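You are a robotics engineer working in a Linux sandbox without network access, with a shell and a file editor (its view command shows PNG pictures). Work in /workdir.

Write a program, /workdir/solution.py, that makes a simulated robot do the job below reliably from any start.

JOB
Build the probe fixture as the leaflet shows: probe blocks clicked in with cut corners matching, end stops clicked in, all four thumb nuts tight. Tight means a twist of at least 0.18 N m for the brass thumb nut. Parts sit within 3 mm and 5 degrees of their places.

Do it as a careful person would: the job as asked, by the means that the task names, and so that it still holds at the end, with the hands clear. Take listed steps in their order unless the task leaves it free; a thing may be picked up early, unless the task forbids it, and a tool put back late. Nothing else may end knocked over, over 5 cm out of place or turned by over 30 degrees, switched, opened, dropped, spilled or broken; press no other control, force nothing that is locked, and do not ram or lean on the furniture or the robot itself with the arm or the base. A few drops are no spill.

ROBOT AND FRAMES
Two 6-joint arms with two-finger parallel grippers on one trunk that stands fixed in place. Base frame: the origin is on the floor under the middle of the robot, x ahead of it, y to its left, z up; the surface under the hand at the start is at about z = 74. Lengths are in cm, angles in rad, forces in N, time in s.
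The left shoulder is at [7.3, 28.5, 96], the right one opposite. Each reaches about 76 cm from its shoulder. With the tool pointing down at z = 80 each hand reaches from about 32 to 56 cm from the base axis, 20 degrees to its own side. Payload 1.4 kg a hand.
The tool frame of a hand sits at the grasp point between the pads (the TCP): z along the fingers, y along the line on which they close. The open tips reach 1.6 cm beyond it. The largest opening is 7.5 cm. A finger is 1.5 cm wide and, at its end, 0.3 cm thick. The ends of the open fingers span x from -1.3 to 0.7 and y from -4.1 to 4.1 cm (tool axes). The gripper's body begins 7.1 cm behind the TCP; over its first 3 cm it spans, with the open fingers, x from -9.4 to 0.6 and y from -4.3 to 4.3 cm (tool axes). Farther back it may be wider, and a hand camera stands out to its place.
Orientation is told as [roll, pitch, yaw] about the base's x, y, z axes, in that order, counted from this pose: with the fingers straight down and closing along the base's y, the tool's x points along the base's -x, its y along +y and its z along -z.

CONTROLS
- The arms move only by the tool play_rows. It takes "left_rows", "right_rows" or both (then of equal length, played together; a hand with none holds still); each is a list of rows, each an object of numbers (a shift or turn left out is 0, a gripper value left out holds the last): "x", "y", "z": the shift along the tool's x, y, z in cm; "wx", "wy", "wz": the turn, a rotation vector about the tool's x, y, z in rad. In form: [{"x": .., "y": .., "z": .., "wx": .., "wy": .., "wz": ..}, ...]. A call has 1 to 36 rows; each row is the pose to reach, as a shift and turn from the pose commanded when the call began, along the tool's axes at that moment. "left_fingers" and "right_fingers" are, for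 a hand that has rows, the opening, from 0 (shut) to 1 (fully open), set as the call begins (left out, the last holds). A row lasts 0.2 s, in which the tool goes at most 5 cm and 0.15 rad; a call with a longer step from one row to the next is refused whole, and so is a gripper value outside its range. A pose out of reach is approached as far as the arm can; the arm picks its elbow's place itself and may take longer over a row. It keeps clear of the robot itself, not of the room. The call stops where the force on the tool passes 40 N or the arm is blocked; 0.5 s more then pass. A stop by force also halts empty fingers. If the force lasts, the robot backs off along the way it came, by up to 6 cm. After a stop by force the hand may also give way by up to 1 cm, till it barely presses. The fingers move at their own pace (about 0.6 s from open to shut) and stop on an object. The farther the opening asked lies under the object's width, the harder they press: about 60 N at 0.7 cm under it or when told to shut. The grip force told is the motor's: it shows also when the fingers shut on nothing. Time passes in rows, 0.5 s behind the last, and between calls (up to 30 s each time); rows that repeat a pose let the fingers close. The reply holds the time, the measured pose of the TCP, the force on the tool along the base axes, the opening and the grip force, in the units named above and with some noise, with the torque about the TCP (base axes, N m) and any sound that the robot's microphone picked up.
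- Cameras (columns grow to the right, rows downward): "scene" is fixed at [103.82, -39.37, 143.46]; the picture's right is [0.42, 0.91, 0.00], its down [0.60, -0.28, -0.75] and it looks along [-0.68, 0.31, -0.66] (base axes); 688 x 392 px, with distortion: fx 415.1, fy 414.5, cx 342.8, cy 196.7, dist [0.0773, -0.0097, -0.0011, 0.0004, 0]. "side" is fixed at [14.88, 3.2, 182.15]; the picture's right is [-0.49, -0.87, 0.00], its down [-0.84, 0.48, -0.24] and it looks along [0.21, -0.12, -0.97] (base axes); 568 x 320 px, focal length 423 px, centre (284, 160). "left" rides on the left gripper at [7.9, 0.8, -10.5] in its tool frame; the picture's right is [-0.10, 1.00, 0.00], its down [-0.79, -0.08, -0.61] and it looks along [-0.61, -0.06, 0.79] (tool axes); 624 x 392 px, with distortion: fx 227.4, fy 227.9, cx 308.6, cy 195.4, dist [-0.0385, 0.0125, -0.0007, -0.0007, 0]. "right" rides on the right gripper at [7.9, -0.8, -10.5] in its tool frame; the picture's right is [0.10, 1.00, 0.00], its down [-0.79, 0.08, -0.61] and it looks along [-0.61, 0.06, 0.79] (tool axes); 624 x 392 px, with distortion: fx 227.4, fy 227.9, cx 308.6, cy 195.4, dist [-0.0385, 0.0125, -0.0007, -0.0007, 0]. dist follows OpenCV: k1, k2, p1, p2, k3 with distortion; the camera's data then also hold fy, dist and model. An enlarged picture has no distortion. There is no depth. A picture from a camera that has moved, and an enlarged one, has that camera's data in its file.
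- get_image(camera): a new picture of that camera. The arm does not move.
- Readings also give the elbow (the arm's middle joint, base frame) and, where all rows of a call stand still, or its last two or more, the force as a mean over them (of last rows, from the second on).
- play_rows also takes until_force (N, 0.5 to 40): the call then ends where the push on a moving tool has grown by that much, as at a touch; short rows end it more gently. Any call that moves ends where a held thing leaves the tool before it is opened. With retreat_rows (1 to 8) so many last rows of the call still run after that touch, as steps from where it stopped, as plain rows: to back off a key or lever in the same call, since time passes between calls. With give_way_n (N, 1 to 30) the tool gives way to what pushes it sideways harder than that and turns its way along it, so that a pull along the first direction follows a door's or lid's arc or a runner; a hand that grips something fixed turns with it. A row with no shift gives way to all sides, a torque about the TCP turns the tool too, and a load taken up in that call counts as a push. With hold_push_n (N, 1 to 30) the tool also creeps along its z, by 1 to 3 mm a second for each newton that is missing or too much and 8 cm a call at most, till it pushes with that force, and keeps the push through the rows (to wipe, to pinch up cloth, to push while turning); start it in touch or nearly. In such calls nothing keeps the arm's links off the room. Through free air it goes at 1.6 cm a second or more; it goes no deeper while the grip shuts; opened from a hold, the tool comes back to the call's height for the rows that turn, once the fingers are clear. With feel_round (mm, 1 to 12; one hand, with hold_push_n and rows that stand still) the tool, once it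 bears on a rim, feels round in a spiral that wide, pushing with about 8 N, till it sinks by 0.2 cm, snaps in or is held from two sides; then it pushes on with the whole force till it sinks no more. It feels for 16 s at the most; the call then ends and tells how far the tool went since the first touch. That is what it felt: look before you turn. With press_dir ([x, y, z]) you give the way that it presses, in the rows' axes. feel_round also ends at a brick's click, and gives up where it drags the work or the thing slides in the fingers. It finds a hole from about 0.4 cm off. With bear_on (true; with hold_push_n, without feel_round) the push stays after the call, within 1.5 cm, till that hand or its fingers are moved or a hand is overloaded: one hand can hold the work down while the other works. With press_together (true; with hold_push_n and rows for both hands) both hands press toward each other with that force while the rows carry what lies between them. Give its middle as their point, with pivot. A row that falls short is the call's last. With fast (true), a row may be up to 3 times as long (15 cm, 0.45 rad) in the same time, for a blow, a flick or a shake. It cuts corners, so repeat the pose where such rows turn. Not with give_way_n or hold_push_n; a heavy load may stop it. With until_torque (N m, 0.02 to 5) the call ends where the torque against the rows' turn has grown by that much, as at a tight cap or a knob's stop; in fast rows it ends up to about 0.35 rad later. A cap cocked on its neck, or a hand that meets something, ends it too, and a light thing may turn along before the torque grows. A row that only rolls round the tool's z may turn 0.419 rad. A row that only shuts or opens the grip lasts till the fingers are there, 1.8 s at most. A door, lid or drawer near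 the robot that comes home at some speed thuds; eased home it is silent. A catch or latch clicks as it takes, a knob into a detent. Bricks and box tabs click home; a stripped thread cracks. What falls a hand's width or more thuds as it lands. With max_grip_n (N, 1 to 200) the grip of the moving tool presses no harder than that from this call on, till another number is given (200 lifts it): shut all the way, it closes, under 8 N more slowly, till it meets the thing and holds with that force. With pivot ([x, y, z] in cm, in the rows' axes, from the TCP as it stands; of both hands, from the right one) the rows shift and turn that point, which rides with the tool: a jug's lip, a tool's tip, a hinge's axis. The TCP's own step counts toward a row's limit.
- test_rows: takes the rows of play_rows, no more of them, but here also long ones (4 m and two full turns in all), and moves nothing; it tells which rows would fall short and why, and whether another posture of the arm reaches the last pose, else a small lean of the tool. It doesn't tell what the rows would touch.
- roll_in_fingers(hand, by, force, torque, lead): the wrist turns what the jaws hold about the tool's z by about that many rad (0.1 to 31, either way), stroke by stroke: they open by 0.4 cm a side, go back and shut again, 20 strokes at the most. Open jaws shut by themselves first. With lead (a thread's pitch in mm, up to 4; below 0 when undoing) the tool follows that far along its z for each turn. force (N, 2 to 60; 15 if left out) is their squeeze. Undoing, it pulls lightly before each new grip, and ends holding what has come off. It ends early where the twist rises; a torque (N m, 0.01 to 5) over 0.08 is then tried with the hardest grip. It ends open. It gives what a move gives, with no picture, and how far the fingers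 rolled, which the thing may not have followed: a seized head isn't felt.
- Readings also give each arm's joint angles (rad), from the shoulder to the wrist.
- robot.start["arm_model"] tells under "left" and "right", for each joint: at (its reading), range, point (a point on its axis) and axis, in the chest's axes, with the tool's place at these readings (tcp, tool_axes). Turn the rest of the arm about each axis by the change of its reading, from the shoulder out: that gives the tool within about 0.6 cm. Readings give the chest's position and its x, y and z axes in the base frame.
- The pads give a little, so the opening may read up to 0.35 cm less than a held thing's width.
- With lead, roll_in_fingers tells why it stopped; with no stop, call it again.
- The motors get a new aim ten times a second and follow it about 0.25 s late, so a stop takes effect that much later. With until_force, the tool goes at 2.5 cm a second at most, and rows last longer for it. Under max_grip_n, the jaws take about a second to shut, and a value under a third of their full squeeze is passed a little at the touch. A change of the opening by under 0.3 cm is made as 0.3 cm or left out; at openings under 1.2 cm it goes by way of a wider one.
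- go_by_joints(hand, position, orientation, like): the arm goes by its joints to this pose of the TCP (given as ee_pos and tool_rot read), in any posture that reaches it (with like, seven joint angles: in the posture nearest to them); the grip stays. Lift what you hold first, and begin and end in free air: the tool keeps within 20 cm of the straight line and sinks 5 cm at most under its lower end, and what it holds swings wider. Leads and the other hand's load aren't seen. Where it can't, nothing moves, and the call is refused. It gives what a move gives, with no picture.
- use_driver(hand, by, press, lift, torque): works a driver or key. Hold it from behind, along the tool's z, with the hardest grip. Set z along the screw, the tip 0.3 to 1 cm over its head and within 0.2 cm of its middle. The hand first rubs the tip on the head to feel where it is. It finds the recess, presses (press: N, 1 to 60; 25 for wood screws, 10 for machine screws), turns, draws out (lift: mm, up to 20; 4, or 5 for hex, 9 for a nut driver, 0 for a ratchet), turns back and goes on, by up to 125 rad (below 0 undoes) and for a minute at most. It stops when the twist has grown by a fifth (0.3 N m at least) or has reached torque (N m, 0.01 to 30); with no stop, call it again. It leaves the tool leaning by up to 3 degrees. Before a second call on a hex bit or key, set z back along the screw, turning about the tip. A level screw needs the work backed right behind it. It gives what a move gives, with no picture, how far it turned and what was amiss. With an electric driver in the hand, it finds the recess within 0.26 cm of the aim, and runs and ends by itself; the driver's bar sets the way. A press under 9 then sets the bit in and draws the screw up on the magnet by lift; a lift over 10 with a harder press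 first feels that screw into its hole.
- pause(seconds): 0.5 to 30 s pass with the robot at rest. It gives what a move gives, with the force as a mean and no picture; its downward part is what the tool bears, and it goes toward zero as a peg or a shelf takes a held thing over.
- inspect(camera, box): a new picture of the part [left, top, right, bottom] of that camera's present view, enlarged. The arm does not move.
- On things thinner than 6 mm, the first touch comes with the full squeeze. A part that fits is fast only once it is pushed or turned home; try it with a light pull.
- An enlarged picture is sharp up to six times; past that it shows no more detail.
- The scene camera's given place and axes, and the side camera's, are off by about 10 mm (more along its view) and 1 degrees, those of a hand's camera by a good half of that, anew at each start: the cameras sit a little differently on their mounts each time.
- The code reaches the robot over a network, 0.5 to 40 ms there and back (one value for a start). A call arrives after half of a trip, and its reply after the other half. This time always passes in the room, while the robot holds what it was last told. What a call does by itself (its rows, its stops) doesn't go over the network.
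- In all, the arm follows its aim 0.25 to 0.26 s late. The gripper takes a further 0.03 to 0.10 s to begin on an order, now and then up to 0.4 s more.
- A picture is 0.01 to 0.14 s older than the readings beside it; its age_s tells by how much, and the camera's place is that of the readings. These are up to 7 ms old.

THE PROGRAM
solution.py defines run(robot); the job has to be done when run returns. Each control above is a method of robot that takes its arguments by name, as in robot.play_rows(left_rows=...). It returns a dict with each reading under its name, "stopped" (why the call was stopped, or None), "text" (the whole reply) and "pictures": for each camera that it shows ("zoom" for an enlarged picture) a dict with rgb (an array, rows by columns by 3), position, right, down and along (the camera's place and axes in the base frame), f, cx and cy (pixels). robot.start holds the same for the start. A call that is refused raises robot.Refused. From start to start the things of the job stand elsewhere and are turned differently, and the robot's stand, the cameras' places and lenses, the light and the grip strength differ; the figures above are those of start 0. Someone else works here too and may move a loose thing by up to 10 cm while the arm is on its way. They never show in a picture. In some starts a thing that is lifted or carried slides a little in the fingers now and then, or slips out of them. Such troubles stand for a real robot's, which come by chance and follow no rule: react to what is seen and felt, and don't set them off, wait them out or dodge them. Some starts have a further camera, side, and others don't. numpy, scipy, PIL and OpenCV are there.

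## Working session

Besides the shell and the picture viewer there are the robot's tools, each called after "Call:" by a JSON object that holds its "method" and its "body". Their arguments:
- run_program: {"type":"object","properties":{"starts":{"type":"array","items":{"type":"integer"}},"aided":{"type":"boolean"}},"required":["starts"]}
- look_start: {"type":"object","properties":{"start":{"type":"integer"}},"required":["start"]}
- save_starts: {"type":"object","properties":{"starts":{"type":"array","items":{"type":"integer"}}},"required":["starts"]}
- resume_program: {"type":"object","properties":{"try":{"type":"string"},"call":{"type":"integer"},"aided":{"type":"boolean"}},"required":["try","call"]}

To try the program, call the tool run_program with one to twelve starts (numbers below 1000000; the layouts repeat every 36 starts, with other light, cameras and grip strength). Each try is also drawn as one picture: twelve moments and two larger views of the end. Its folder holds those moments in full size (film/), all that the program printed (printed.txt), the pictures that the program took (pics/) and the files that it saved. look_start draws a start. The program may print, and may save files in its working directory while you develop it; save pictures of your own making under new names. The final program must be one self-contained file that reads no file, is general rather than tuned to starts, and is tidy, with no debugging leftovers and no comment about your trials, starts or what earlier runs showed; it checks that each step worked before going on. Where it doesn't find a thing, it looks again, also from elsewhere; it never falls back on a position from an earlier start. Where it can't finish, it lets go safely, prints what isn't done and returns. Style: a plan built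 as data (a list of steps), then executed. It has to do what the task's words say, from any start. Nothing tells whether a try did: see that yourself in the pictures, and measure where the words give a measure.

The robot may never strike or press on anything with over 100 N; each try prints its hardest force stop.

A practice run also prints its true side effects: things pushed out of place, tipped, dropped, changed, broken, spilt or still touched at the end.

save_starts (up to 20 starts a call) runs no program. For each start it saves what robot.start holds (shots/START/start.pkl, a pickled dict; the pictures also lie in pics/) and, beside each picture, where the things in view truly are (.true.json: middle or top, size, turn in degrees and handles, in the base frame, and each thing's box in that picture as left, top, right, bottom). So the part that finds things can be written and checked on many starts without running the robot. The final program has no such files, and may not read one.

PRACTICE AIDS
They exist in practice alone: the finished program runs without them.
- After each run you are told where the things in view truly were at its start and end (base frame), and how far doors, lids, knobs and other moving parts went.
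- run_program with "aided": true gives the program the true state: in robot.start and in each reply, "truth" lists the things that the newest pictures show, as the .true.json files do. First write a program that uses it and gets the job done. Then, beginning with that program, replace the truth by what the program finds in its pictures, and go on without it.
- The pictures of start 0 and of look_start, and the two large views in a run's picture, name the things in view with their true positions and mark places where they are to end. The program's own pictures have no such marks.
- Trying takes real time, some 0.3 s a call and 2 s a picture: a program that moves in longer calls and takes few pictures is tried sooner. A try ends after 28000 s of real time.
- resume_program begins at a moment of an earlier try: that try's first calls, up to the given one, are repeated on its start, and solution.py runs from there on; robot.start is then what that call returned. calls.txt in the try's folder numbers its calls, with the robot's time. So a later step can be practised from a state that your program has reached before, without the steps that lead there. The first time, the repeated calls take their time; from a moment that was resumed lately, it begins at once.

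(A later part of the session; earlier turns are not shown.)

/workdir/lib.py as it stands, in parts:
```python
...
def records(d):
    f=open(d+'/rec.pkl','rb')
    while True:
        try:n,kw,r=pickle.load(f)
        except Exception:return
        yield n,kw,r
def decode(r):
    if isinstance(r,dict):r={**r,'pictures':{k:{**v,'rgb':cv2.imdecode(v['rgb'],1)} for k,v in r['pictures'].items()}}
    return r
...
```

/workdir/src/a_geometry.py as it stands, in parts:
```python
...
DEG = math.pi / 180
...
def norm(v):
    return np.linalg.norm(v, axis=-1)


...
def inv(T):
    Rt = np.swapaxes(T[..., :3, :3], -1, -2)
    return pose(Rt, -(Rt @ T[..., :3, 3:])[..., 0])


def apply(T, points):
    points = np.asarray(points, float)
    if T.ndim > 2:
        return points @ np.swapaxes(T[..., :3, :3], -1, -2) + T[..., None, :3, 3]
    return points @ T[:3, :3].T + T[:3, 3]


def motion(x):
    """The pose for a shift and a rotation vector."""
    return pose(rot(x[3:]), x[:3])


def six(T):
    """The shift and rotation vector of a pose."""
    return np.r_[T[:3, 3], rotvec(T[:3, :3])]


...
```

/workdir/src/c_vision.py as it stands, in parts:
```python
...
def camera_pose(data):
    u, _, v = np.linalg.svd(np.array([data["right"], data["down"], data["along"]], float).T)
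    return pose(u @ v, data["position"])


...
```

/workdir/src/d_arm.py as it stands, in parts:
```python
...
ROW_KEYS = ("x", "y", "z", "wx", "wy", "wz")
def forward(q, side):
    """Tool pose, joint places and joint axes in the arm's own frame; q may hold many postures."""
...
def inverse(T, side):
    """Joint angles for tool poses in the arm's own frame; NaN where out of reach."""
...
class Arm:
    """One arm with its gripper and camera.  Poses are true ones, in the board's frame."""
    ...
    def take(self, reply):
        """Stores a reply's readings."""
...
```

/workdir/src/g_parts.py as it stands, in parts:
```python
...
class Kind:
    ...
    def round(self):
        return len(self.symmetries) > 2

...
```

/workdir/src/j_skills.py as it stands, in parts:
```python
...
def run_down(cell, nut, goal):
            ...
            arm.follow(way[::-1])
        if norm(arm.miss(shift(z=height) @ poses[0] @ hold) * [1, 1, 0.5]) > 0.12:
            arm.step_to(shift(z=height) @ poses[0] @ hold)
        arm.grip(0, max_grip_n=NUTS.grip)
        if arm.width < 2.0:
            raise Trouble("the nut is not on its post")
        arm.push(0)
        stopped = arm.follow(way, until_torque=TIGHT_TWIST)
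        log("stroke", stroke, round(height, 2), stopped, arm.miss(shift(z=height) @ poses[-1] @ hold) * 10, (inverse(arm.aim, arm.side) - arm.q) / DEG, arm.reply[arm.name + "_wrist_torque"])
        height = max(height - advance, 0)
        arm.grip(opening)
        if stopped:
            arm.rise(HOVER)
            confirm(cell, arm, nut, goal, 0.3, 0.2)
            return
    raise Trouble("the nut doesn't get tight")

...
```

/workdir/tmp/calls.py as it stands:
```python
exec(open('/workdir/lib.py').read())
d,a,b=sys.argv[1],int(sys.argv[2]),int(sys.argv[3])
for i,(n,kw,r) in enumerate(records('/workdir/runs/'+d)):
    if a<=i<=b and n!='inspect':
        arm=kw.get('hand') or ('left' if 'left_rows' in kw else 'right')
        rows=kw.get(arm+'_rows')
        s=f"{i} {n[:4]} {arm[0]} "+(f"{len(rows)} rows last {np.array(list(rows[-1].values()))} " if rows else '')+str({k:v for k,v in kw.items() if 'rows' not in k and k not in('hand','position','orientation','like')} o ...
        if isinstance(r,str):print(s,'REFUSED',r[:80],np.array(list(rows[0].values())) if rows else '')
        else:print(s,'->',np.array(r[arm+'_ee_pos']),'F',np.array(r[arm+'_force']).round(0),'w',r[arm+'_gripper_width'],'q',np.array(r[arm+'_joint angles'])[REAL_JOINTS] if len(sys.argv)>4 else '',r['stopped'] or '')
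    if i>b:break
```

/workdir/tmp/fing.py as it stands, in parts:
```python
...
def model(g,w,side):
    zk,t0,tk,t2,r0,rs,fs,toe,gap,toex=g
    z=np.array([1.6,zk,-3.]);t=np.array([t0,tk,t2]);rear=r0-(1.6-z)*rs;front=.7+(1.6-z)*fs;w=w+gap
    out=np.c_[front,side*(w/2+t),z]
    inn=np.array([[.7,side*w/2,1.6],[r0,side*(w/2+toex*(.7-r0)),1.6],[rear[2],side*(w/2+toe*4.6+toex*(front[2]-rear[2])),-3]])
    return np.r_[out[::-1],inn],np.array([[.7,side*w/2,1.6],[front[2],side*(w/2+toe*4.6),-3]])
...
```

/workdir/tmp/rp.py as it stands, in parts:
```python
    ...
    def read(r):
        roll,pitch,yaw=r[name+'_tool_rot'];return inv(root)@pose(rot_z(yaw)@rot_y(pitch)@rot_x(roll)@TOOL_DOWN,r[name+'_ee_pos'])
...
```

View /workdir/runs/032_start20/film.png

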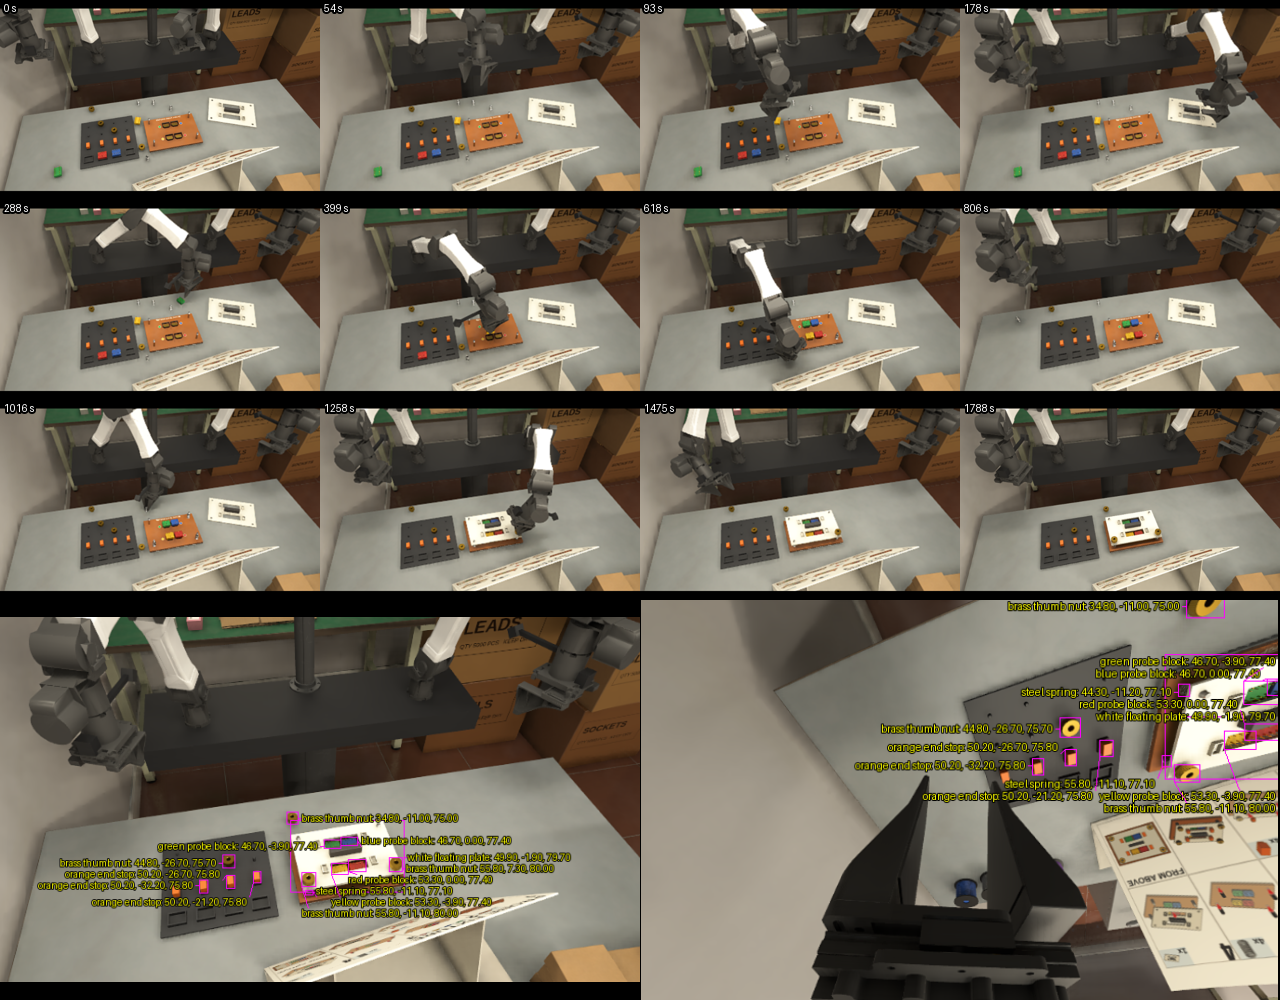

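```bash
cd /workdir && export OMP_NUM_THREADS=1 && cat > tmp/el.py <<'EOF'
exec(open('/workdir/lib.py').read())
class R:pass
rows=[]
for d in sorted(glob.glob('runs/032_start*'))+sorted(glob.glob('runs/029_start*')):
    it=records(d);_,_,st=next(it);r=R();r.start=decode(st)
    arms={n:Arm(r,n,np.eye(4)) for n in ('left','right')}
    for k,(n,kw,rep) in enumerate(it):
        if not isinstance(rep,dict):continue
        for name,a in arms.items():
            if n=='go_by_joints' and kw['hand']==name:
                q0=a.q.copy();a.aim=a.read;a.take(rep)
                if q0[2]<0.6:print(d[5:],k+1,'relax',q0,a.q-q0,rep['text'][-0:][:0])
            if name+'_rows' in kw:
                aims=[a.aim@motion(np.array([row[x] for x in ROW_KEYS])) for row in kw[name+'_rows']]
                a.aim=aims[-1];a.take(rep);qs=inverse(np.array(aims),a.side)
                if not np.nanmin(qs[:,2])>0.55:
                    rows.append((qs[-1,2],np.nanmin(qs[:,2]),a.q[2],norm((inv(a.read)@a.aim)[:3,3]),norm(a.force),bool(rep['stopped']),'reach' in rep['text'],k+1,int(d.split('start')[1]),norm(a.aim[:3,3])))
rows=np.array(rows);rows=rows[rows[:,0].argsort()]
print(len(rows));print(rows[::max(len(rows)//45,1)])
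EOF
python3 tmp/el.py
```

```text
032_start18 1033 relax [ 0.67  1.29  0.28  1.52  1.74 -1.73] [ 0.    0.02 -0.03  0.02  0.    0.  ] 
032_start20 905 relax [ 0.33  1.29  0.42  1.31  1.32 -0.93] [ 0.   -0.01  0.01 -0.01  0.    0.  ] 
032_start20 950 relax [ 0.34  1.22  0.39  1.28  1.25 -1.31] [-0.    0.01  0.06 -0.   -0.    0.  ] 
032_start20 969 relax [ 0.34  1.21  0.43  1.29  1.25 -1.32] [-0.    0.01  0.01 -0.    0.    0.  ] 
51
[[   0.25    0.25    0.29    0.29    2.8     0.      0.   1034.     18.     55.04]
 [   0.31    0.31    0.36    3.35   16.15    0.      1.    421.     20.     63.13]
 [   0.38    0.38    0.39    3.32    7.57    0.      0.    949.     20.     54.18]
 [   0.39    0.39    0.42    4.64    2.83    1.      0.    904.     20.     54.13]
 [   0.39    0.39    0.45    0.57    6.73    0.      0.    163.      0.     59.37]
 [   0.41    0.41    0.43    2.53   21.29    0.      0.    968.     20.     54.11]
 [   0.43    0.42    0.46    0.22    2.49    0.      0.    906.     20.     54.91]
 [   0.45    0.45    0.5     0.44    5.35    0.      0.    976.     20.     54.76]
 [   0.45    0.45    0.41    0.18    2.85    0.      0.    546.      0.     60.07]
 [   0.45    0.45    0.39    0.28    2.32    0.      0.    547.      0.     60.07]
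 [   0.46    0.46    0.48    0.08    3.42    0.      0.    314.     31.     56.98]
 [   0.47    0.47    0.4     0.41    4.72    0.      0.    783.     20.     55.73]
 [   0.47    0.47    0.4     2.68   10.91    0.      0.    903.     20.     51.55]
 [   0.48    0.47    0.47    0.49    3.14    0.      0.    317.     31.     56.99]
 [   0.48    0.48    0.32    0.7     1.72    0.      0.   1031.     18.     54.17]
 [   0.48    0.48    0.51    0.26    9.      0.      0.    110.      0.     59.83]
 [   0.49    0.49    0.49    0.38   10.62    0.      0.    791.     20.     56.6 ]
 [   0.49    0.49    0.49    0.29    1.17    0.      0.    143.      0.     59.32]
 [   0.49    0.49    0.51    0.4     3.6     0.      0.    967.     20.     54.51]
 [   0.52    0.52    0.52    0.24   10.71    0.      0.    160.      0.     59.82]
 [   0.52    0.52    0.45    0.61    4.3     0.      0.    545.      0.     59.66]
 [   0.52    0.52    0.5     0.23    6.8     0.      0.    162.      0.     59.84]
 [   0.53    0.53    0.48    0.45    8.48    0.      0.    549.      0.     51.1 ]
 [   0.53    0.53    0.55    0.25    4.64    0.      0.    403.     20.     54.85]
 [   0.53    0.53    0.53    0.15    3.78    0.      0.    325.     28.     59.69]
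 [   0.54    0.54    0.41    0.6     1.55    0.      0.    621.     18.     50.12]
 [   0.54    0.54    0.31    4.3     4.88    0.      1.    419.     20.     60.09]
 [   0.54    0.54    0.4     0.64    2.2     0.      0.    568.     18.     68.22]
 [   0.55    0.55    0.55    0.2     9.05    0.      0.    781.     20.     62.59]
 [   0.56    0.49    0.55    1.29   11.76    0.      0.    953.     20.     54.48]
 [   0.59    0.47    0.59    1.3     8.64    0.      0.    972.     20.     55.3 ]
 [   0.6     0.53    0.57    0.46    6.3     0.      0.    977.     20.     54.16]
 [   0.62    0.46    0.62    1.38    9.11    0.      0.    786.     20.     56.68]
 [   0.65    0.44    0.63    1.79    7.24    0.      0.    737.     20.     55.6 ]
 [   0.68    0.52    0.68    0.62    1.14    0.      0.    404.     20.     55.95]
 [   0.69    0.52    0.7     0.4     2.77    0.      0.    552.      0.     52.09]
 [   0.74    0.52    0.71    0.97   10.29    0.      0.    318.     31.     56.04]
 [   0.75    0.55    0.66    0.78    4.94    0.      0.    972.     18.     53.24]
 [   0.76    0.54    0.7     1.12    9.09    0.      0.    932.     18.     53.11]
 [   0.79    0.53    0.74    0.66    7.34    0.      0.    144.      0.     58.52]
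 [   1.02    0.45    0.99    0.71    7.43    0.      0.    622.     18.     48.35]
 [   1.33    0.3     1.32    0.39    2.29    0.      0.   1035.     18.     43.32]
 [   1.33    0.34    0.28   66.21    1.57    0.      1.   1032.     18.     43.32]
 [   1.43    0.44    1.41    0.75    1.1     0.      0.   1002.     18.     41.24]
 [   1.43    0.55    1.43    0.1     1.53    0.      0.    328.     28.     29.79]
 [   1.44    0.43    1.45    0.28    2.3     0.      0.    548.      0.     30.87]
 [   1.55    0.43    1.53    0.56    7.16    0.      0.    569.     18.     51.22]
 [   1.6     0.53    1.6     0.45    2.51    0.      0.    113.      0.     46.06]
 [   1.83    0.46    1.82    0.43    3.59    0.      0.    164.      0.     37.89]
 [   2.09    0.48    2.09    0.26    2.33    0.      0.    907.     20.     37.83]
 [   2.15    0.4     2.14    1.46    2.48    0.      0.    422.     20.     38.24]]
```

```bash
cd /workdir && export OMP_NUM_THREADS=1 && cat > tmp/el2.py <<'EOF'
exec(open('/workdir/lib.py').read())
class R:pass
d='runs/'+sys.argv[1];want=[int(a) for a in sys.argv[2:]]
it=records(d);_,_,st=next(it);r=R();r.start=decode(st)
arms={n:Arm(r,n,np.eye(4)) for n in ('left','right')}
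print(arms['right'].limits.T,arms['right'].root[:3,3])
for k,(n,kw,rep) in enumerate(it):
    if not isinstance(rep,dict):continue
    for name,a in arms.items():
        if n=='go_by_joints' and kw['hand']==name:a.aim=a.read;a.take(rep)
        if name+'_rows' in kw:
            aims=[a.aim@motion(np.array([row[x] for x in ROW_KEYS])) for row in kw[name+'_rows']]
            a.aim=aims[-1];a.take(rep);qs=inverse(np.array(aims),a.side)
            if k+1 in want:
                print(k+1,name,'aim',qs[-1],'read',a.q,'diff',(qs[-1]-a.q)/DEG,'F',a.force,rep[name+'_wrist_torque'],'cam',apply(a.root@a.read,[8.7,0,-11.4]),'wrist',apply(a.root,forward(a.q,a.side)[1][3:5]).ravel());print('   ',rep['text'][:200].replace('\n',' '))
EOF
python3 tmp/el2.py 032_start20 421 903 904 949 953 968 972; python3 tmp/el2.py 032_start18 1030 1031 1032 1034
```

```text
[[-2.58 -1.54  0.03 -1.54  0.03 -2.06]
 [ 3.02  2.06  3.05  1.54  3.11  2.06]] [  6.01 -30.01  95.99]
421 left aim [0.3  1.14 0.62 1.31 1.41 1.86] read [0.3  1.13 0.65 1.29 1.41 1.86] diff [ 0.06  0.66 -1.8   1.29 -0.08 -0.06] F [-1.6  1.1  0.1] [0.0, -0.02, 0.0] cam [55.2   0.87 97.82] wrist [ 54.8   14.85 108.02  55.32  14.69 100.65]
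    t: 591.5 left_ee_pos: [55.59, 7.41, 85.06] left_tool_rot: [-0.024, 0.178, 1.553] left_force: [-1.6, 1.1, 0.1] left_wrist_torque: [0.0, -0.02, 0.0] left_gripper_width: 3.13 left_gripper_force: 0.0 left
903 right aim [ 0.33  1.18  0.47  1.39  1.36 -0.72] read [ 0.32  1.22  0.4   1.32  1.36 -0.72] diff [ 0.15 -2.    3.62  4.12 -0.31  0.01] F [-9.8 -4.1 -2.5] [0.18, -0.48, -0.03] cam [ 50.74 -22.73  93.86] wrist [ 54.89 -13.61 109.84  56.28 -13.15 102.6 ]
    t: 1428.3 left_ee_pos: [33.56, 42.18, 100.14] left_tool_rot: [-0.009, -0.037, 0.442] left_force: [0.9, 1.3, 1.4] left_wrist_torque: [0.04, -0.05, -0.05] left_gripper_width: 7.45 left_gripper_force: 0.
904 right aim [ 0.34  1.21  0.39  1.42  1.25 -1.32] read [ 0.33  1.29  0.42  1.31  1.32 -0.93] diff [  0.95  -4.16  -1.73   6.64  -4.24 -22.77] F [-0.3 -1.3  2.5] [0.02, -0.05, 0.04] cam [ 52.95 -23.5   90.15] wrist [ 55.67 -13.21 106.06  56.57 -12.9   98.73]
    t: 1429.7 left_ee_pos: [33.57, 42.2, 100.12] left_tool_rot: [-0.008, -0.038, 0.441] left_force: [-0.2, -0.8, 0.4] left_wrist_torque: [-0.01, 0.03, 0.01] left_gripper_width: 7.45 left_gripper_force: 0.
949 right aim [ 0.35  1.22  0.38  1.43  1.25 -1.32] read [ 0.34  1.22  0.39  1.28  1.25 -1.31] diff [ 0.23  0.2  -0.52  8.09 -0.13 -0.21] F [-6.9 -2.1 -2.3] [0.22, -0.66, 0.0] cam [ 58.74 -22.16  93.73] wrist [ 54.43 -12.67 110.39  56.18 -12.05 103.24]
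    t: 1503.5 left_ee_pos: [33.56, 42.2, 100.13] left_tool_rot: [-0.008, -0.038, 0.441] left_force: [-0.2, 0.4, 0.1] left_wrist_torque: [-0.01, -0.01, -0.01] left_gripper_width: 7.45 left_gripper_force: 0
953 right aim [ 0.35  1.16  0.56  1.3   1.26 -1.32] read [ 0.34  1.18  0.55  1.32  1.26 -1.32] diff [ 0.28 -1.54  0.66 -1.42  0.18  0.06] F [10.8  4.2 -2. ] [0.0, 0.02, 0.02] cam [ 56.32 -23.12  91.42] wrist [ 54.59 -12.65 107.95  55.19 -12.44 100.58]
    t: 1505.6 left_ee_pos: [33.56, 42.21, 100.13] left_tool_rot: [-0.008, -0.038, 0.441] left_force: [0.6, -0.4, -0.4] left_wrist_torque: [0.01, -0.02, 0.0] left_gripper_width: 7.45 left_gripper_force: 0.
968 right aim [ 0.34  1.2   0.41  1.41  1.25 -1.32] read [ 0.34  1.21  0.43  1.29  1.25 -1.32] diff [-0.08 -0.05 -1.27  7.   -0.1  -0.24] F [-19.9  -7.3  -2. ] [0.15, -0.43, -0.03] cam [ 58.33 -22.65  93.16] wrist [ 54.59 -12.94 109.83  56.08 -12.41 102.61]
    t: 1532.5 left_ee_pos: [33.56, 42.2, 100.14] left_tool_rot: [-0.008, -0.038, 0.441] left_force: [-0.5, 0.3, 0.4] left_wrist_torque: [0.03, 0.05, 0.02] left_gripper_width: 7.45 left_gripper_force: 0.0 
972 right aim [ 0.33  1.19  0.59  1.25  1.26 -1.32] read [ 0.33  1.17  0.59  1.23  1.25 -1.32] diff [-0.11  1.19 -0.04  0.98  0.18 -0.05] F [-8.2 -2.6  0.8] [0.02, -0.05, -0.04] cam [ 57.45 -23.21  91.01] wrist [ 54.66 -13.12 107.63  55.73 -12.75 100.32]
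    t: 1534.9 left_ee_pos: [33.56, 42.21, 100.14] left_tool_rot: [-0.008, -0.038, 0.441] left_force: [0.6, 0.0, 0.3] left_wrist_torque: [0.0, -0.01, -0.01] left_gripper_width: 7.45 left_gripper_force: 0.0
[[-2.58 -1.54  0.03 -1.54  0.03 -2.06]
 [ 3.02  2.06  3.05  1.54  3.11  2.06]] [  6.01 -30.03  95.99]
1030 left aim [ 0.68  1.14  0.67  1.32  1.74 -1.73] read [ 0.68  1.18  0.57  1.36  1.74 -1.73] diff [ 0.22 -2.63  5.49 -2.56  0.1   0.16] F [-2.1  1.7  0.1] [-0.01, -0.04, -0.02] cam [56.59  6.82 96.98] wrist [ 46.27  -2.36 107.33  46.38  -2.45  99.94]
    t: 1443.0 left_ee_pos: [51.6, 2.42, 84.28] left_tool_rot: [-0.007, 0.169, -2.407] left_force: [-2.1, 1.7, 0.1] left_wrist_torque: [-0.01, -0.04, -0.02] left_gripper_width: 1.3 left_gripper_force: 12.1
1031 left aim [ 0.68  1.2   0.48  1.44  1.74 -1.73] read [ 0.68  1.28  0.32  1.52  1.74 -1.73] diff [ 0.21 -4.22  9.24 -4.15  0.06  0.02] F [-1.4  0.8  0.6] [-0.02, -0.05, -0.02] cam [56.92  6.66 98.64] wrist [ 46.54  -2.49 108.97  46.71  -2.62 101.58]
    t: 1444.1 left_ee_pos: [52.03, 2.18, 85.93] left_tool_rot: [0.002, 0.171, -2.403] left_force: [-1.4, 0.8, 0.6] left_wrist_torque: [-0.02, -0.05, -0.02] left_gripper_width: 1.3 left_gripper_force: 12.3
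1032 left aim [-0.84  0.86  1.33  1.06  1.71 -0.89] read [ 0.67  1.29  0.28  1.52  1.74 -1.73] diff [-86.47 -24.63  59.95 -26.36  -1.56  48.38] F [-1.   0.9  0.8] [-0.04, -0.06, -0.04] cam [57.15  6.93 98.95] wrist [ 46.75  -2.17 109.2   47.03  -2.39 101.82]
    t: 1444.9 left_ee_pos: [52.51, 2.29, 86.2] left_tool_rot: [0.021, 0.177, -2.393] left_force: [-1.0, 0.9, 0.8] left_wrist_torque: [-0.04, -0.06, -0.04] left_gripper_width: 1.3 left_gripper_force: 12.1 
1034 left aim [ 0.67  1.31  0.25  1.54  1.74 -1.73] read [ 0.67  1.29  0.29  1.51  1.74 -1.73] diff [ 0.05  1.02 -2.71  1.45  0.09  0.09] F [ 1.9 -1.3 -1.6] [0.02, 0.05, -0.01] cam [57.22  6.85 98.56] wrist [ 46.78  -2.27 108.84  47.02  -2.46 101.46]
    t: 1447.3 left_ee_pos: [52.48, 2.26, 85.83] left_tool_rot: [0.014, 0.174, -2.396] left_force: [1.9, -1.3, -1.6] left_wrist_torque: [0.02, 0.05, -0.01] left_gripper_width: 1.3 left_gripper_force: 12.0 
```

View /workdir/tmp/a.png

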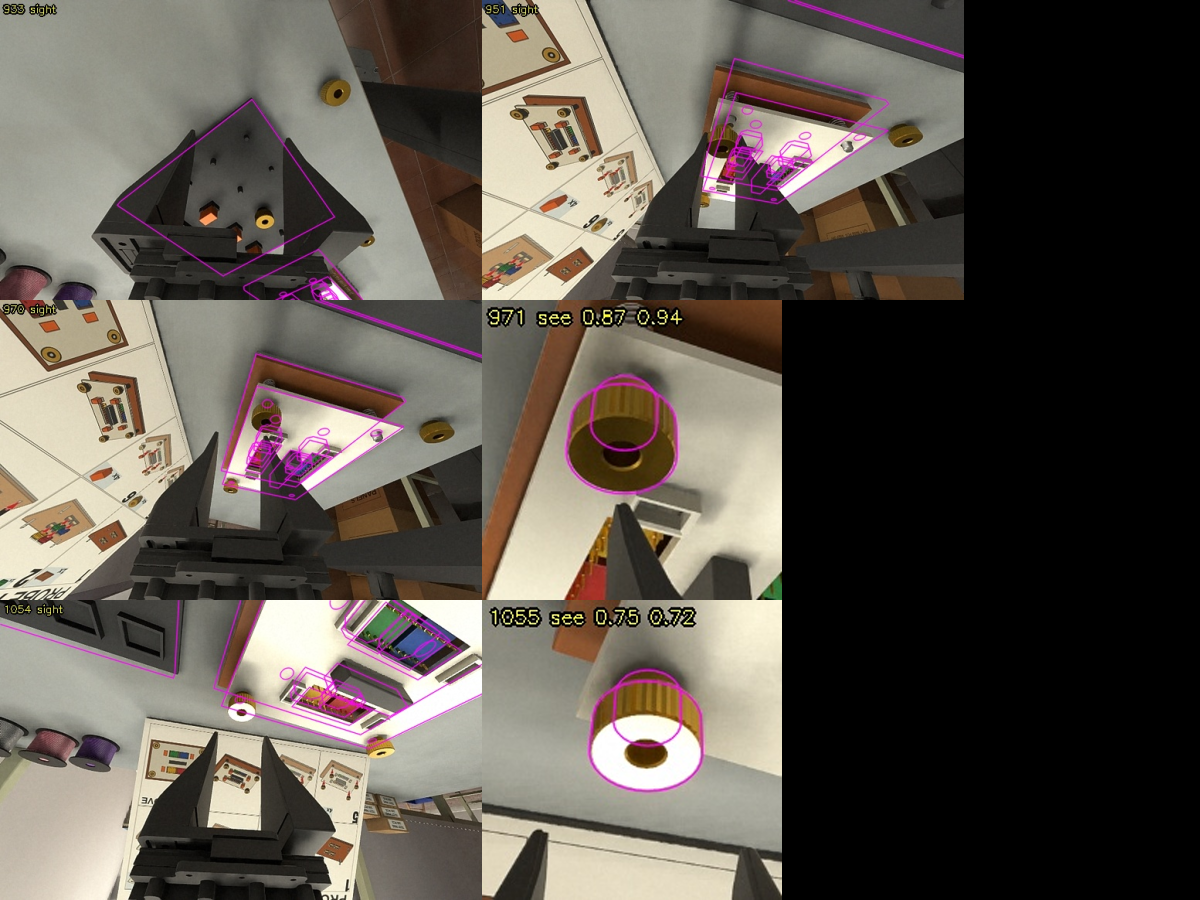

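```bash
cd /workdir && export OMP_NUM_THREADS=1 && cat > tmp/el2.py <<'EOF'
exec(open('/workdir/lib.py').read())
class R:pass
d='runs/'+sys.argv[1];want=[int(a) for a in sys.argv[2:]]
it=records(d);_,_,st=next(it);r=R();r.start=decode(st)
arms={n:Arm(r,n,np.eye(4)) for n in ('left','right')}
for k,(n,kw,rep) in enumerate(it):
    if not isinstance(rep,dict):continue
    for name,a in arms.items():
        did=False
        if n=='go_by_joints' and kw['hand']==name:a.aim=a.read;a.take(rep);did=True
        if name+'_rows' in kw:
            aims=[a.aim@motion(np.array([row[x] for x in ROW_KEYS])) for row in kw[name+'_rows']]
            a.aim=aims[-1];a.take(rep);did=True
        if did and k+1 in want:
            T,pl,ax=forward(a.q,a.side);tau=((np.cross(T[:3,3]-pl,rep[name+'_force'])/100+rep[name+'_wrist_torque'])*ax).sum(1)
            print(k+1,n[:4],'read',a.q,'lead',((inverse(a.aim,a.side)-a.q)/DEG).round(1),'ext tau',tau,'elbow',rep[name+'_elbow'],rep['text'].split('chest')[-1][120:400].replace('\n',' '))
EOF
python3 tmp/el2.py 032_start20 903 904 905 948 949 950 953 954 967 968 969 972 976 977; python3 tmp/el2.py 032_start18 1030 1031 1032 1034
```

```text
903 play read [ 0.32  1.22  0.4   1.32  1.36 -0.72] lead [ 0.2 -2.   3.6  4.1 -0.3  0. ] ext tau [-0.37  1.89  2.23  2.12  0.12  0.21] elbow [31.39, -21.49, 105.19] 
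904 play read [ 0.33  1.29  0.42  1.31  1.32 -0.93] lead [  1.   -4.2  -1.7   6.6  -4.2 -22.8] ext tau [-0.56 -1.23 -0.54  0.11  0.17 -0.05] elbow [31.9, -21.21, 103.49] (right hand): the force on the tool passed its limit at 40 N (the readings are from after the stop); the commanded pose is now the measured one
905 go_b read [ 0.33  1.28  0.43  1.3   1.32 -0.92] lead [-0.   0.5 -0.7  0.5 -0.  -0.1] ext tau [ 0.17 -0.11  0.27  0.53 -0.04  0.05] elbow [31.9, -21.31, 103.61] 
948 play read [ 0.16  0.89  0.98  1.17  1.41 -0.46] lead [ 0.1 -0.1  0.5 -0.1 -0.3 -0.2] ext tau [-0.26 -0.33 -1.15 -1.14  0.09 -0.09] elbow [28.29, -26.4, 112.49] 
949 play read [ 0.34  1.22  0.39  1.28  1.25 -1.31] lead [ 0.2  0.2 -0.5  8.1 -0.1 -0.2] ext tau [ 0.28  1.25  1.34  1.15 -0.04  0.1 ] elbow [31.19, -21.0, 104.99] 
950 go_b read [ 0.34  1.23  0.45  1.28  1.25 -1.31] lead [ 0.  -0.7 -3.5  0.3  0.  -0.1] ext tau [0.33 5.87 6.8  6.32 0.03 1.06] elbow [31.29, -21.0, 104.88] 
953 play read [ 0.34  1.18  0.55  1.32  1.26 -1.32] lead [ 0.3 -1.5  0.7 -1.4  0.2  0.1] ext tau [ 0.06 -0.43 -2.07 -2.8  -0.03 -0.5 ] elbow [30.9, -21.09, 105.91] 
954 play read [ 0.35  1.16  0.58  1.27  1.26 -1.31] lead [-0.1 -0.1  0.3 -0.2 -0.1  0.2] ext tau [-0.45 -1.32 -2.41 -2.56  0.12 -0.46] elbow [30.71, -21.11, 106.39] 
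967 play read [0.35 1.16 0.51 1.3  1.76 1.15] lead [-0.3  0.2 -1.1  0.6 -0.  -0.1] ext tau [-0.15  1.16  1.08  0.77  0.08 -0.19] elbow [30.59, -20.99, 106.61] 
968 play read [ 0.34  1.21  0.43  1.29  1.25 -1.32] lead [-0.1 -0.  -1.3  7.  -0.1 -0.2] ext tau [0.06 2.81 4.32 4.76 0.03 0.79] elbow [31.19, -21.21, 105.4] 
969 go_b read [ 0.34  1.22  0.44  1.29  1.25 -1.32] lead [ 0.  -0.6 -0.4  0.2 -0.  -0.2] ext tau [-0.12 -0.51 -0.69 -0.71  0.02 -0.15] elbow [31.31, -21.1, 105.11] 
972 play read [ 0.33  1.17  0.59  1.23  1.25 -1.32] lead [-0.1  1.2 -0.   1.   0.2 -0. ] ext tau [ 0.18  0.63  1.71  2.02 -0.06  0.39] elbow [30.81, -21.42, 106.4] 
976 play read [ 0.34  1.18  0.5   1.33  1.25 -1.32] lead [ 0.   1.1 -2.9  1.4  0.  -0.1] ext tau [ 0.42  1.19  1.42  1.29 -0.08  0.22] elbow [30.91, -21.3, 106.21] 
977 play read [ 0.3   1.11  0.57  1.3   1.13 -1.35] lead [-0.3 -0.5  1.5 -0.2 -0.6 -0.4] ext tau [-0.47 -1.24 -1.65 -1.52  0.06 -0.23] elbow [30.59, -22.5, 107.6] 
1030 play read [ 0.68  1.18  0.57  1.36  1.74 -1.73] lead [ 0.2 -2.6  5.5 -2.6  0.1  0.2] ext tau [-0.18  0.23  0.52  0.58  0.03  0.1 ] elbow [26.6, 13.4, 105.9] 
1031 play read [ 0.68  1.28  0.32  1.52  1.74 -1.73] lead [ 0.2 -4.2  9.2 -4.2  0.1  0. ] ext tau [ 0.04 -0.2   0.07  0.31  0.02  0.06] elbow [27.3, 12.91, 103.38] 
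1032 play read [ 0.67  1.29  0.28  1.52  1.74 -1.73] lead [-86.5 -24.6  59.9 -26.4  -1.6  48.4] ext tau [-0.1  -0.35 -0.05  0.22  0.08  0.03] elbow [27.52, 13.0, 103.19] 
1034 play read [ 0.67  1.29  0.29  1.51  1.74 -1.73] lead [ 0.1  1.  -2.7  1.4  0.1  0.1] ext tau [ 0.09  0.64  0.07 -0.45 -0.11 -0.12] elbow [27.5, 13.01, 103.1] 
```

```bash
cd /workdir && sed -n 1,94p src/f_board.py; grep -h "marks" runs/032_start20/log.txt | sed -n '/^\[75/,$p' | cut -c1-170
```

```text
# ---------------------------------------------------------------- finding the board, calibrating the arms

def top_view(pic, channel, z, xs, ys):
    """A picture's channel laid onto a level grid, and where on the grid the picture shows anything."""
    grid = np.stack(np.meshgrid(xs, ys, [z], indexing="ij"), -1)[:, :, 0]
    uv = pic.project(grid)
    seen = pic.inside(uv) & (pic.depth(grid) > 4) & (sample(pic.hidden, uv) == 0)
    return sample(pic.channel(channel), uv), seen


def spot(pics, channel, z, pattern, middle, span, yaws=(0.0,)):
    """The pose near a middle at which a pattern of weighted rectangles best matches the pictures' top views."""
    cell, rim = 0.4, 60
    xs, ys = (m + cell * np.arange(-int(s / cell) - rim, int(s / cell) + rim + 1) for m, s in zip(middle, span))
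    total = np.zeros((len(xs), len(ys)), np.float32)
    for pic in pics:
        value, seen = top_view(pic, channel, z, xs, ys)
        if seen.sum() > 200:
            total += np.clip(value - np.median(value[seen]), -0.6, 1.2) * seen
    grid = np.stack(np.meshgrid(*[cell * np.arange(-rim, rim + 1)] * 2, [0], indexing="ij"), -1)[:, :, 0]
    results = []
    for yaw in yaws:
        local, kernel = grid @ rot_z(yaw), np.zeros(grid.shape[:2], np.float32)
        for size_x, size_y, x, weight in pattern:
            inside = np.clip(([size_x / 2, size_y / 2] - np.abs(local[..., :2] - [x, 0])) / cell + 0.5, 0, 1).prod(-1)
            kernel += (weight - kernel) * inside
        _, score, _, (j, i) = cv2.minMaxLoc(cv2.matchTemplate(total, kernel, cv2.TM_CCORR))
        results.append((score, pose(rot_z(yaw), (xs[i + rim], ys[j + rim], 0))))
    return max(results, key=lambda result: result[0])[1]


SMALL_TURNS = np.arange(-15, 16, 3) * DEG
BOARD_PATTERN = [(21, 28, 0, -1), (16, 23, 0, 1)]
TRAY_PATTERN = [(26, 26, 0, -1), (22.6, 22.6, 0, 1), (16, 16, 0, 0.2)]
PLATE_PATTERN = [(18, 25, 0, 0.5), (14.6, 21.4, 0, -0.7), (2.6, 7.8, -3.3, 0), (2.6, 7.8, 3.3, 0), (1.6, 7, 0, 4)]


BASE_MARKS = ([(BOARD, "board", {})] + [(solid, "dark", dict(max_reach=8, least=0.4)) for solid in BASE[1:5]]
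              + [(ring(0.66, BOARD_TOP + 0.04, at), "light", dict(step=2.5, max_reach=3, least=0.1)) for at in DOTS])
TRAY_MARKS = [(TRAY[0], "dark", dict(least=0.25))]
PLATE_MARKS = ([(PLATE[0][4:], "light", dict(least=0.08)), (PLATE[1], "dark", dict(least=0.4))]
               + [(box(2.6, 7.8, PLATE_TOP, PLATE_TOP, (x, 0)), "dark", dict(least=0.15)) for x in (-3.3, 3.3)]
               + [(ring(0.46, PLATE_TOP, at), "dark", dict(step=2.5, max_reach=5, least=0.15)) for at in POSTS])


def visible_marks(pic, marked, things, grow):
    """Contours of some things' marks (in the board's frame), without the bits that any of the things hide."""
    contours = []
    for owner in marked:
        for solid, channel, options in owner.marks:
            contour = outline(pic, np.eye(4), apply(owner.T, solid), channel, **options)
            contours.append((owner, contour.only(pic.inside(pic.project(contour.points), -40) & (pic.depth(contour.points) > 3))))
    points = np.concatenate([contour.points for _, contour in contours])
    owners = np.concatenate([np.full(len(contour.points), id(owner)) for owner, contour in contours])
    hidden = np.zeros(len(points), bool)
    for thing in (thing for thing in things if thing.solid):
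        eye, local = apply(inv(thing.T), pic.T[:3, 3]), apply(inv(thing.T), points)
        for solid, placed in zip(thing.solids, thing.placed()):
            hull = Hull.of(solid)
            ask = (points[:, 2] < placed[:, 2].max() - 0.1) & ~hidden
            ask &= (owners != id(thing)) | ((local @ hull.planes[:, :3].T + hull.planes[:, 3]).max(1) > grow + 0.05)
            hidden[ask] = hull.hides(eye, local[ask], grow)
    ends = np.cumsum([len(contour.points) for _, contour in contours])
    return [contour.only(~part) for (_, contour), part in zip(contours, np.split(hidden, ends))]


def fit_marks(pics, marked, things, prior, blur, start=np.eye(4)):
    """The motion, by about `blur` cm, that puts some things' marks where the pictures show them."""
    contours = {id(pic.rgb): visible_marks(pic, marked, things, min(blur + 0.1, 0.45)) for pic in pics}
    scale = np.mean([0.85 * pic.f / max(pic.T[2, 3] - marked[0].T[2, 3], 9.0) for pic in pics])
    widest = np.clip((3 * min(blur, 0.7) + 0.25) * scale, 5, 40)
    return fit_pose(pics, lambda pic, T: contours[id(pic.rgb)], start, prior, [*np.geomspace(widest, 2.5, 5), 2, 2],
                    centre=np.eye(4))


def locate(arm, q, pic, marked, things, learn=True):
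    """Corrects the pose of a picture taken at the posture q by the marks that it shows, if it shows enough."""
    doubt = arm.model.doubt(q)
    blur = math.sqrt(np.trace(doubt[:3, :3]) + 100 * np.trace(doubt[3:, 3:]))
    starts = [np.eye(4)] + [shift(z=z) @ spot([pic], "board", BOARD_TOP + z, BOARD_PATTERN, (0, 0), (8, 8), SMALL_TURNS)
                            for z in (-3, 0, 3) if blur > 0.8]
    fit = max((fit_marks([pic], marked, things, np.linalg.inv(9 * doubt), blur, start) for start in starts),
              key=lambda fit: fit.count)
    log("marks", arm.name, round(blur, 2), round(fit.matched, 2), fit.count, (six(fit.T) * [10, 10, 10, 57, 57, 57]).round(1))
    if fit.matched < (0.78 if blur > 0.45 else 0.6) or fit.count < 50:
        return None
    pic.T = inv(fit.T) @ pic.T
    if learn:
        arm.model.add_sight(q, pic.T, fit.information)
    return fit


[753 1079s] marks left 0.08 0.96 26 [ 1.3 -0.4 -0.5  0.1 -0.1  0.3]
[757 1092s] marks right 0.09 0.74 212 [-1.5 -0.7  0.2 -0.3  0.1  0.1]
[767 1106s] marks right 0.08 0.92 108 [-0.4  0.9  1.7 -0.   0.1 -0.1]
[771 1109s] marks right 0.08 0.77 118 [-0.3 -1.4  0.1 -0.1 -0.   0. ]
[784 1131s] marks left 0.09 0.9 112 [ 1.6 -3.2  2.3 -0.1 -0.  -0.1]
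[793 1140s] marks left 0.08 0.92 128 [ 0.   0.3  1.8 -0.  -0.2 -0.1]
[883 1388s] marks left 0.08 0.73 235 [ 0.4 -0.2  0.1 -0.1  0.1  0.1]
[886 1391s] marks left 0.08 0.91 244 [-0.5 -1.4  1.5  0.4 -0.2 -0.2]
[890 1400s] marks right 0.08 0.82 219 [-1.2  0.8  1.2 -0.1 -0.2  0. ]
[893 1410s] marks right 0.08 0.93 211 [ 0.4 -1.   0.5  0.1 -0.1  0. ]
[908 1437s] marks right 0.08 0.78 179 [-0.7  1.   0.8 -0.2 -0.1 -0.1]
[914 1445s] marks right 0.08 0.71 171 [ 1.7 -0.2 -0.7  0.3 -0.2 -0.3]
[917 1447s] marks right 0.08 0.79 248 [-0.9  1.5 -0.   0.2 -0.   0. ]
[920 1454s] marks right 0.08 0.83 260 [-0.9 -1.6  1.   0.2 -0.1  0.3]
[933 1471s] marks right 0.09 0.88 28 [-0.8 -2.4 -0.7  0.1 -0.  -0. ]
[936 1475s] marks right 0.1 0.72 196 [-0.7 -2.2  0.8 -0.3 -0.  -0.2]
[939 1483s] marks right 0.09 0.98 63 [-0.5 -0.1 -0.1 -0.1  0.   0. ]
[951 1504s] marks right 0.08 0.21 50 [ 1.1  0.7 -1.2 -0.  -0.   0. ]
[955 1507s] marks right 0.08 0.54 128 [ 2.8 -1.3  2.9  0.1 -0.1  0.1]
[970 1533s] marks right 0.08 0.74 208 [ 1.7 -1.6 -1.7 -0.2  0.7 -0.2]
[978 1542s] marks right 0.08 0.81 209 [ 2.8 -1.8  2.3 -0.4 -0.   0.1]
[1054 1782s] marks right 0.08 0.27 90 [-0.3  2.1 -0.2  0.2  0.1 -0. ]
```

```bash
cd /workdir && export OMP_NUM_THREADS=1 && cat > tmp/t.py <<'EOF'
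exec(open('/workdir/lib.py').read())
class R:pass
for d in ['032_start20','032_start0']:
  it=records('runs/'+d);_,_,st=next(it);r=R();r.start=decode(st)
  arms={n:Arm(r,n,np.eye(4)) for n in ('left','right')};out=[]
  for k,(n,kw,rep) in enumerate(it):
    if not isinstance(rep,dict):continue
    if n=='inspect':
        a=arms[kw['camera']];z=rep['pictures']['zoom']
        e=six(inv(a.root@a.read@a.model.told_eye)@camera_pose(z))
        out.append((k+1,norm(e[:3])*10,norm(e[3:])/DEG,z.get('age_s',-1)))
        if k+1==1054:print(rep.keys(),{x:y for x,y in z.items() if x!='rgb'},rep['text'][:300])
    else:
        for a in arms.values():a.take(rep)
  out=np.array(out);print(np.percentile(out[:,1],[50,90,99]),out[np.argsort(-out[:,1])[:8]])
EOF
python3 tmp/t.py; python3 tmp/calls.py 032_start20 1049 1054 q | cut -c1-200
```

```text
dict_keys(['stopped', 'text', '0.97 times; it has an f, cx and cy of its own', 'pictures']) {'position': array([ 44.37, -15.09,  92.3 ]), 'right': array([-0.34,  0.94,  0.03]), 'down': array([0.44, 0.14, 0.89]), 'along': array([ 0.83,  0.32, -0.46]), 'f': 220.8, 'cx': 307.8, 'cy': 193.1, 'age_s': 0.015} 0.97 times; it has an f, cx and cy of its own
[0.98 1.58 2.38] [[971.     5.28   0.82   0.02]
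 [952.     3.34   0.82   0.05]
 [347.     2.47   0.22   0.02]
 [119.     2.42   0.16   0.02]
 [609.     2.27   0.19   0.02]
 [610.     2.27   0.2    0.04]
 [160.     2.23   0.3    0.03]
 [623.     2.19   0.18   0.02]]
[1.51 2.26 2.75] [[ 799.      3.33    0.23    0.03]
 [ 990.      2.76    0.11    0.04]
 [ 989.      2.76    0.11    0.05]
 [ 427.      2.74    0.18    0.04]
 [ 426.      2.64    0.12    0.05]
 [1020.      2.55    0.04    0.05]
 [ 917.      2.54    0.08    0.04]
 [ 682.      2.53    0.31    0.03]]
1049 play r 3 rows last [-0.06 -0.   -0.09  0.   -0.   -0.  ]  -> [ 56.17 -11.57  81.96] F [-5. -1. -0.] w 2.46 q [ 0.29  1.14  0.71  1.17  1.13 -1.36] 
1050 play r 29 rows last [-0.69  0.19  0.72  1.01 -0.01  2.42] {'until_torque': 0.28} -> [ 55.4  -10.91  82.02] F [3. 1. 1.] w 2.46 q [0.35 0.89 1.2  0.62 1.54 0.11] stopped in row 16 (right hand): th
1051 go_b r  -> [ 55.4  -10.96  81.98] F [-2. -1.  0.] w 2.46 q [0.35 0.89 1.2  0.62 1.55 0.11] 
1052 play r 1 rows last [0. 0. 0. 0. 0. 0.] {'right_fingers': 0.5066666666666666} -> [ 55.38 -10.92  81.99] F [-2.  0.  0.] w 3.77 q [0.35 0.89 1.2  0.62 1.55 0.11] 
1053 play r 4 rows last [-2.05  0.42 -4.38 -0.   -0.01 -0.  ]  -> [ 55.3  -10.93  86.17] F [ 1. -0. -1.] w 3.77 q [0.35 0.85 1.11 0.75 1.54 0.11] 
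```

```bash
cd /workdir && export OMP_NUM_THREADS=1 && cat > tmp/t.py <<'EOF'
exec(open('/workdir/lib.py').read())
class R:pass
for d in ['032_start0']:
  it=records('runs/'+d);_,_,st=next(it);r=R();r.start=decode(st)
  arms={n:Arm(r,n,np.eye(4)) for n in ('left','right')};out=[]
  for k,(n,kw,rep) in enumerate(it):
    if not isinstance(rep,dict):continue
    if n=='inspect':
        a=arms[kw['camera']];z=rep['pictures']['zoom']
        e=six(inv(a.root@a.read)@camera_pose(z)@inv(a.model.told_eye))
        out.append(np.r_[a.side,e*[10,10,10,57,57,57]])
        if k<34 or 125<k<135:print(k+1,kw['camera'],e*[10,10,10,57,57,57], z['position'].tolist(),z['right'].tolist())
    else:
        for a in arms.values():a.take(rep)
        if k==3:print(list(rep['pictures']))
  out=np.array(out)
  for s in (-1,1):print(out[out[:,0]==s].mean(0),out[out[:,0]==s].std(0))
EOF
python3 tmp/t.py
```

```text
3 left [ 0.11  0.21  0.09  0.15 -0.02  0.03] [26.07, 3.36, 105.16] [0.0209, 0.9996, -0.0192]
[]
5 left [-0.04  0.14  0.24  0.08  0.05  0.06] [26.95, 4.87, 104.18] [-0.0485, 0.9842, 0.1703]
7 left [ 0.42 -0.17  0.01  0.04  0.   -0.  ] [36.83, 26.2, 95.51] [-0.0544, 0.8505, -0.5232]
9 left [-0.47 -0.86 -0.17  0.1  -0.06  0.01] [29.95, 24.28, 97.62] [0.9717, -0.2254, 0.0701]
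11 left [-1.07 -0.43  0.11  0.08 -0.13  0.1 ] [48.25, 18.19, 106.86] [0.4706, -0.7521, 0.4615]
13 left [-0.58 -0.95 -0.02 -0.   -0.11 -0.03] [32.93, 13.69, 105.26] [0.2644, -0.9634, 0.0422]
15 left [-0.26 -0.14 -0.38  0.11  0.01  0.01] [36.24, 22.04, 96.0] [0.7222, 0.2305, 0.6521]
17 left [-0.31 -0.85  0.05  0.13  0.    0.03] [26.0, 3.7, 103.94] [0.9203, -0.2631, 0.2895]
20 left [ 0.23  0.15  0.15  0.06  0.03 -0.  ] [33.84, 39.25, 96.87] [0.1441, 0.9895, -0.005]
22 left [ 0.32 -0.08  0.28  0.07  0.06  0.  ] [33.77, 39.17, 96.87] [0.1392, 0.9902, -0.0044]
26 right [-0.45 -0.47 -0.12  0.07  0.05  0.03] [34.99, -9.43, 105.72] [0.1121, 0.8191, 0.5627]
28 right [-0.34 -0.41 -0.13  0.01  0.01  0.15] [36.74, -16.8, 106.57] [0.0852, 0.7505, 0.6554]
30 right [-0.07  0.73 -0.45  0.03  0.06  0.06] [22.02, -19.16, 97.02] [-0.4579, 0.8168, -0.3507]
32 right [-0.8   1.58 -0.4   0.04  0.01  0.04] [24.22, -4.2, 104.21] [-0.921, 0.0924, -0.3783]
34 right [-0.58  1.22 -0.1   0.05 -0.03  0.07] [46.65, -30.87, 94.81] [-0.997, 0.0614, -0.0473]
134 right [-0.6   1.68 -0.15 -0.05  0.02  0.1 ] [42.44, -14.91, 90.32] [-0.9903, -0.1226, -0.0657]
135 right [-0.46  1.7  -0.1  -0.06  0.02  0.1 ] [42.44, -14.92, 90.31] [-0.9903, -0.1227, -0.0656]
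[-1.   -0.19 -0.06  0.11  0.07  0.    0.01] [0.   0.36 0.61 0.33 0.07 0.05 0.04]
[ 1.   -0.93  0.83 -0.01  0.03  0.01  0.05] [0.   0.67 0.83 0.34 0.06 0.05 0.06]
```

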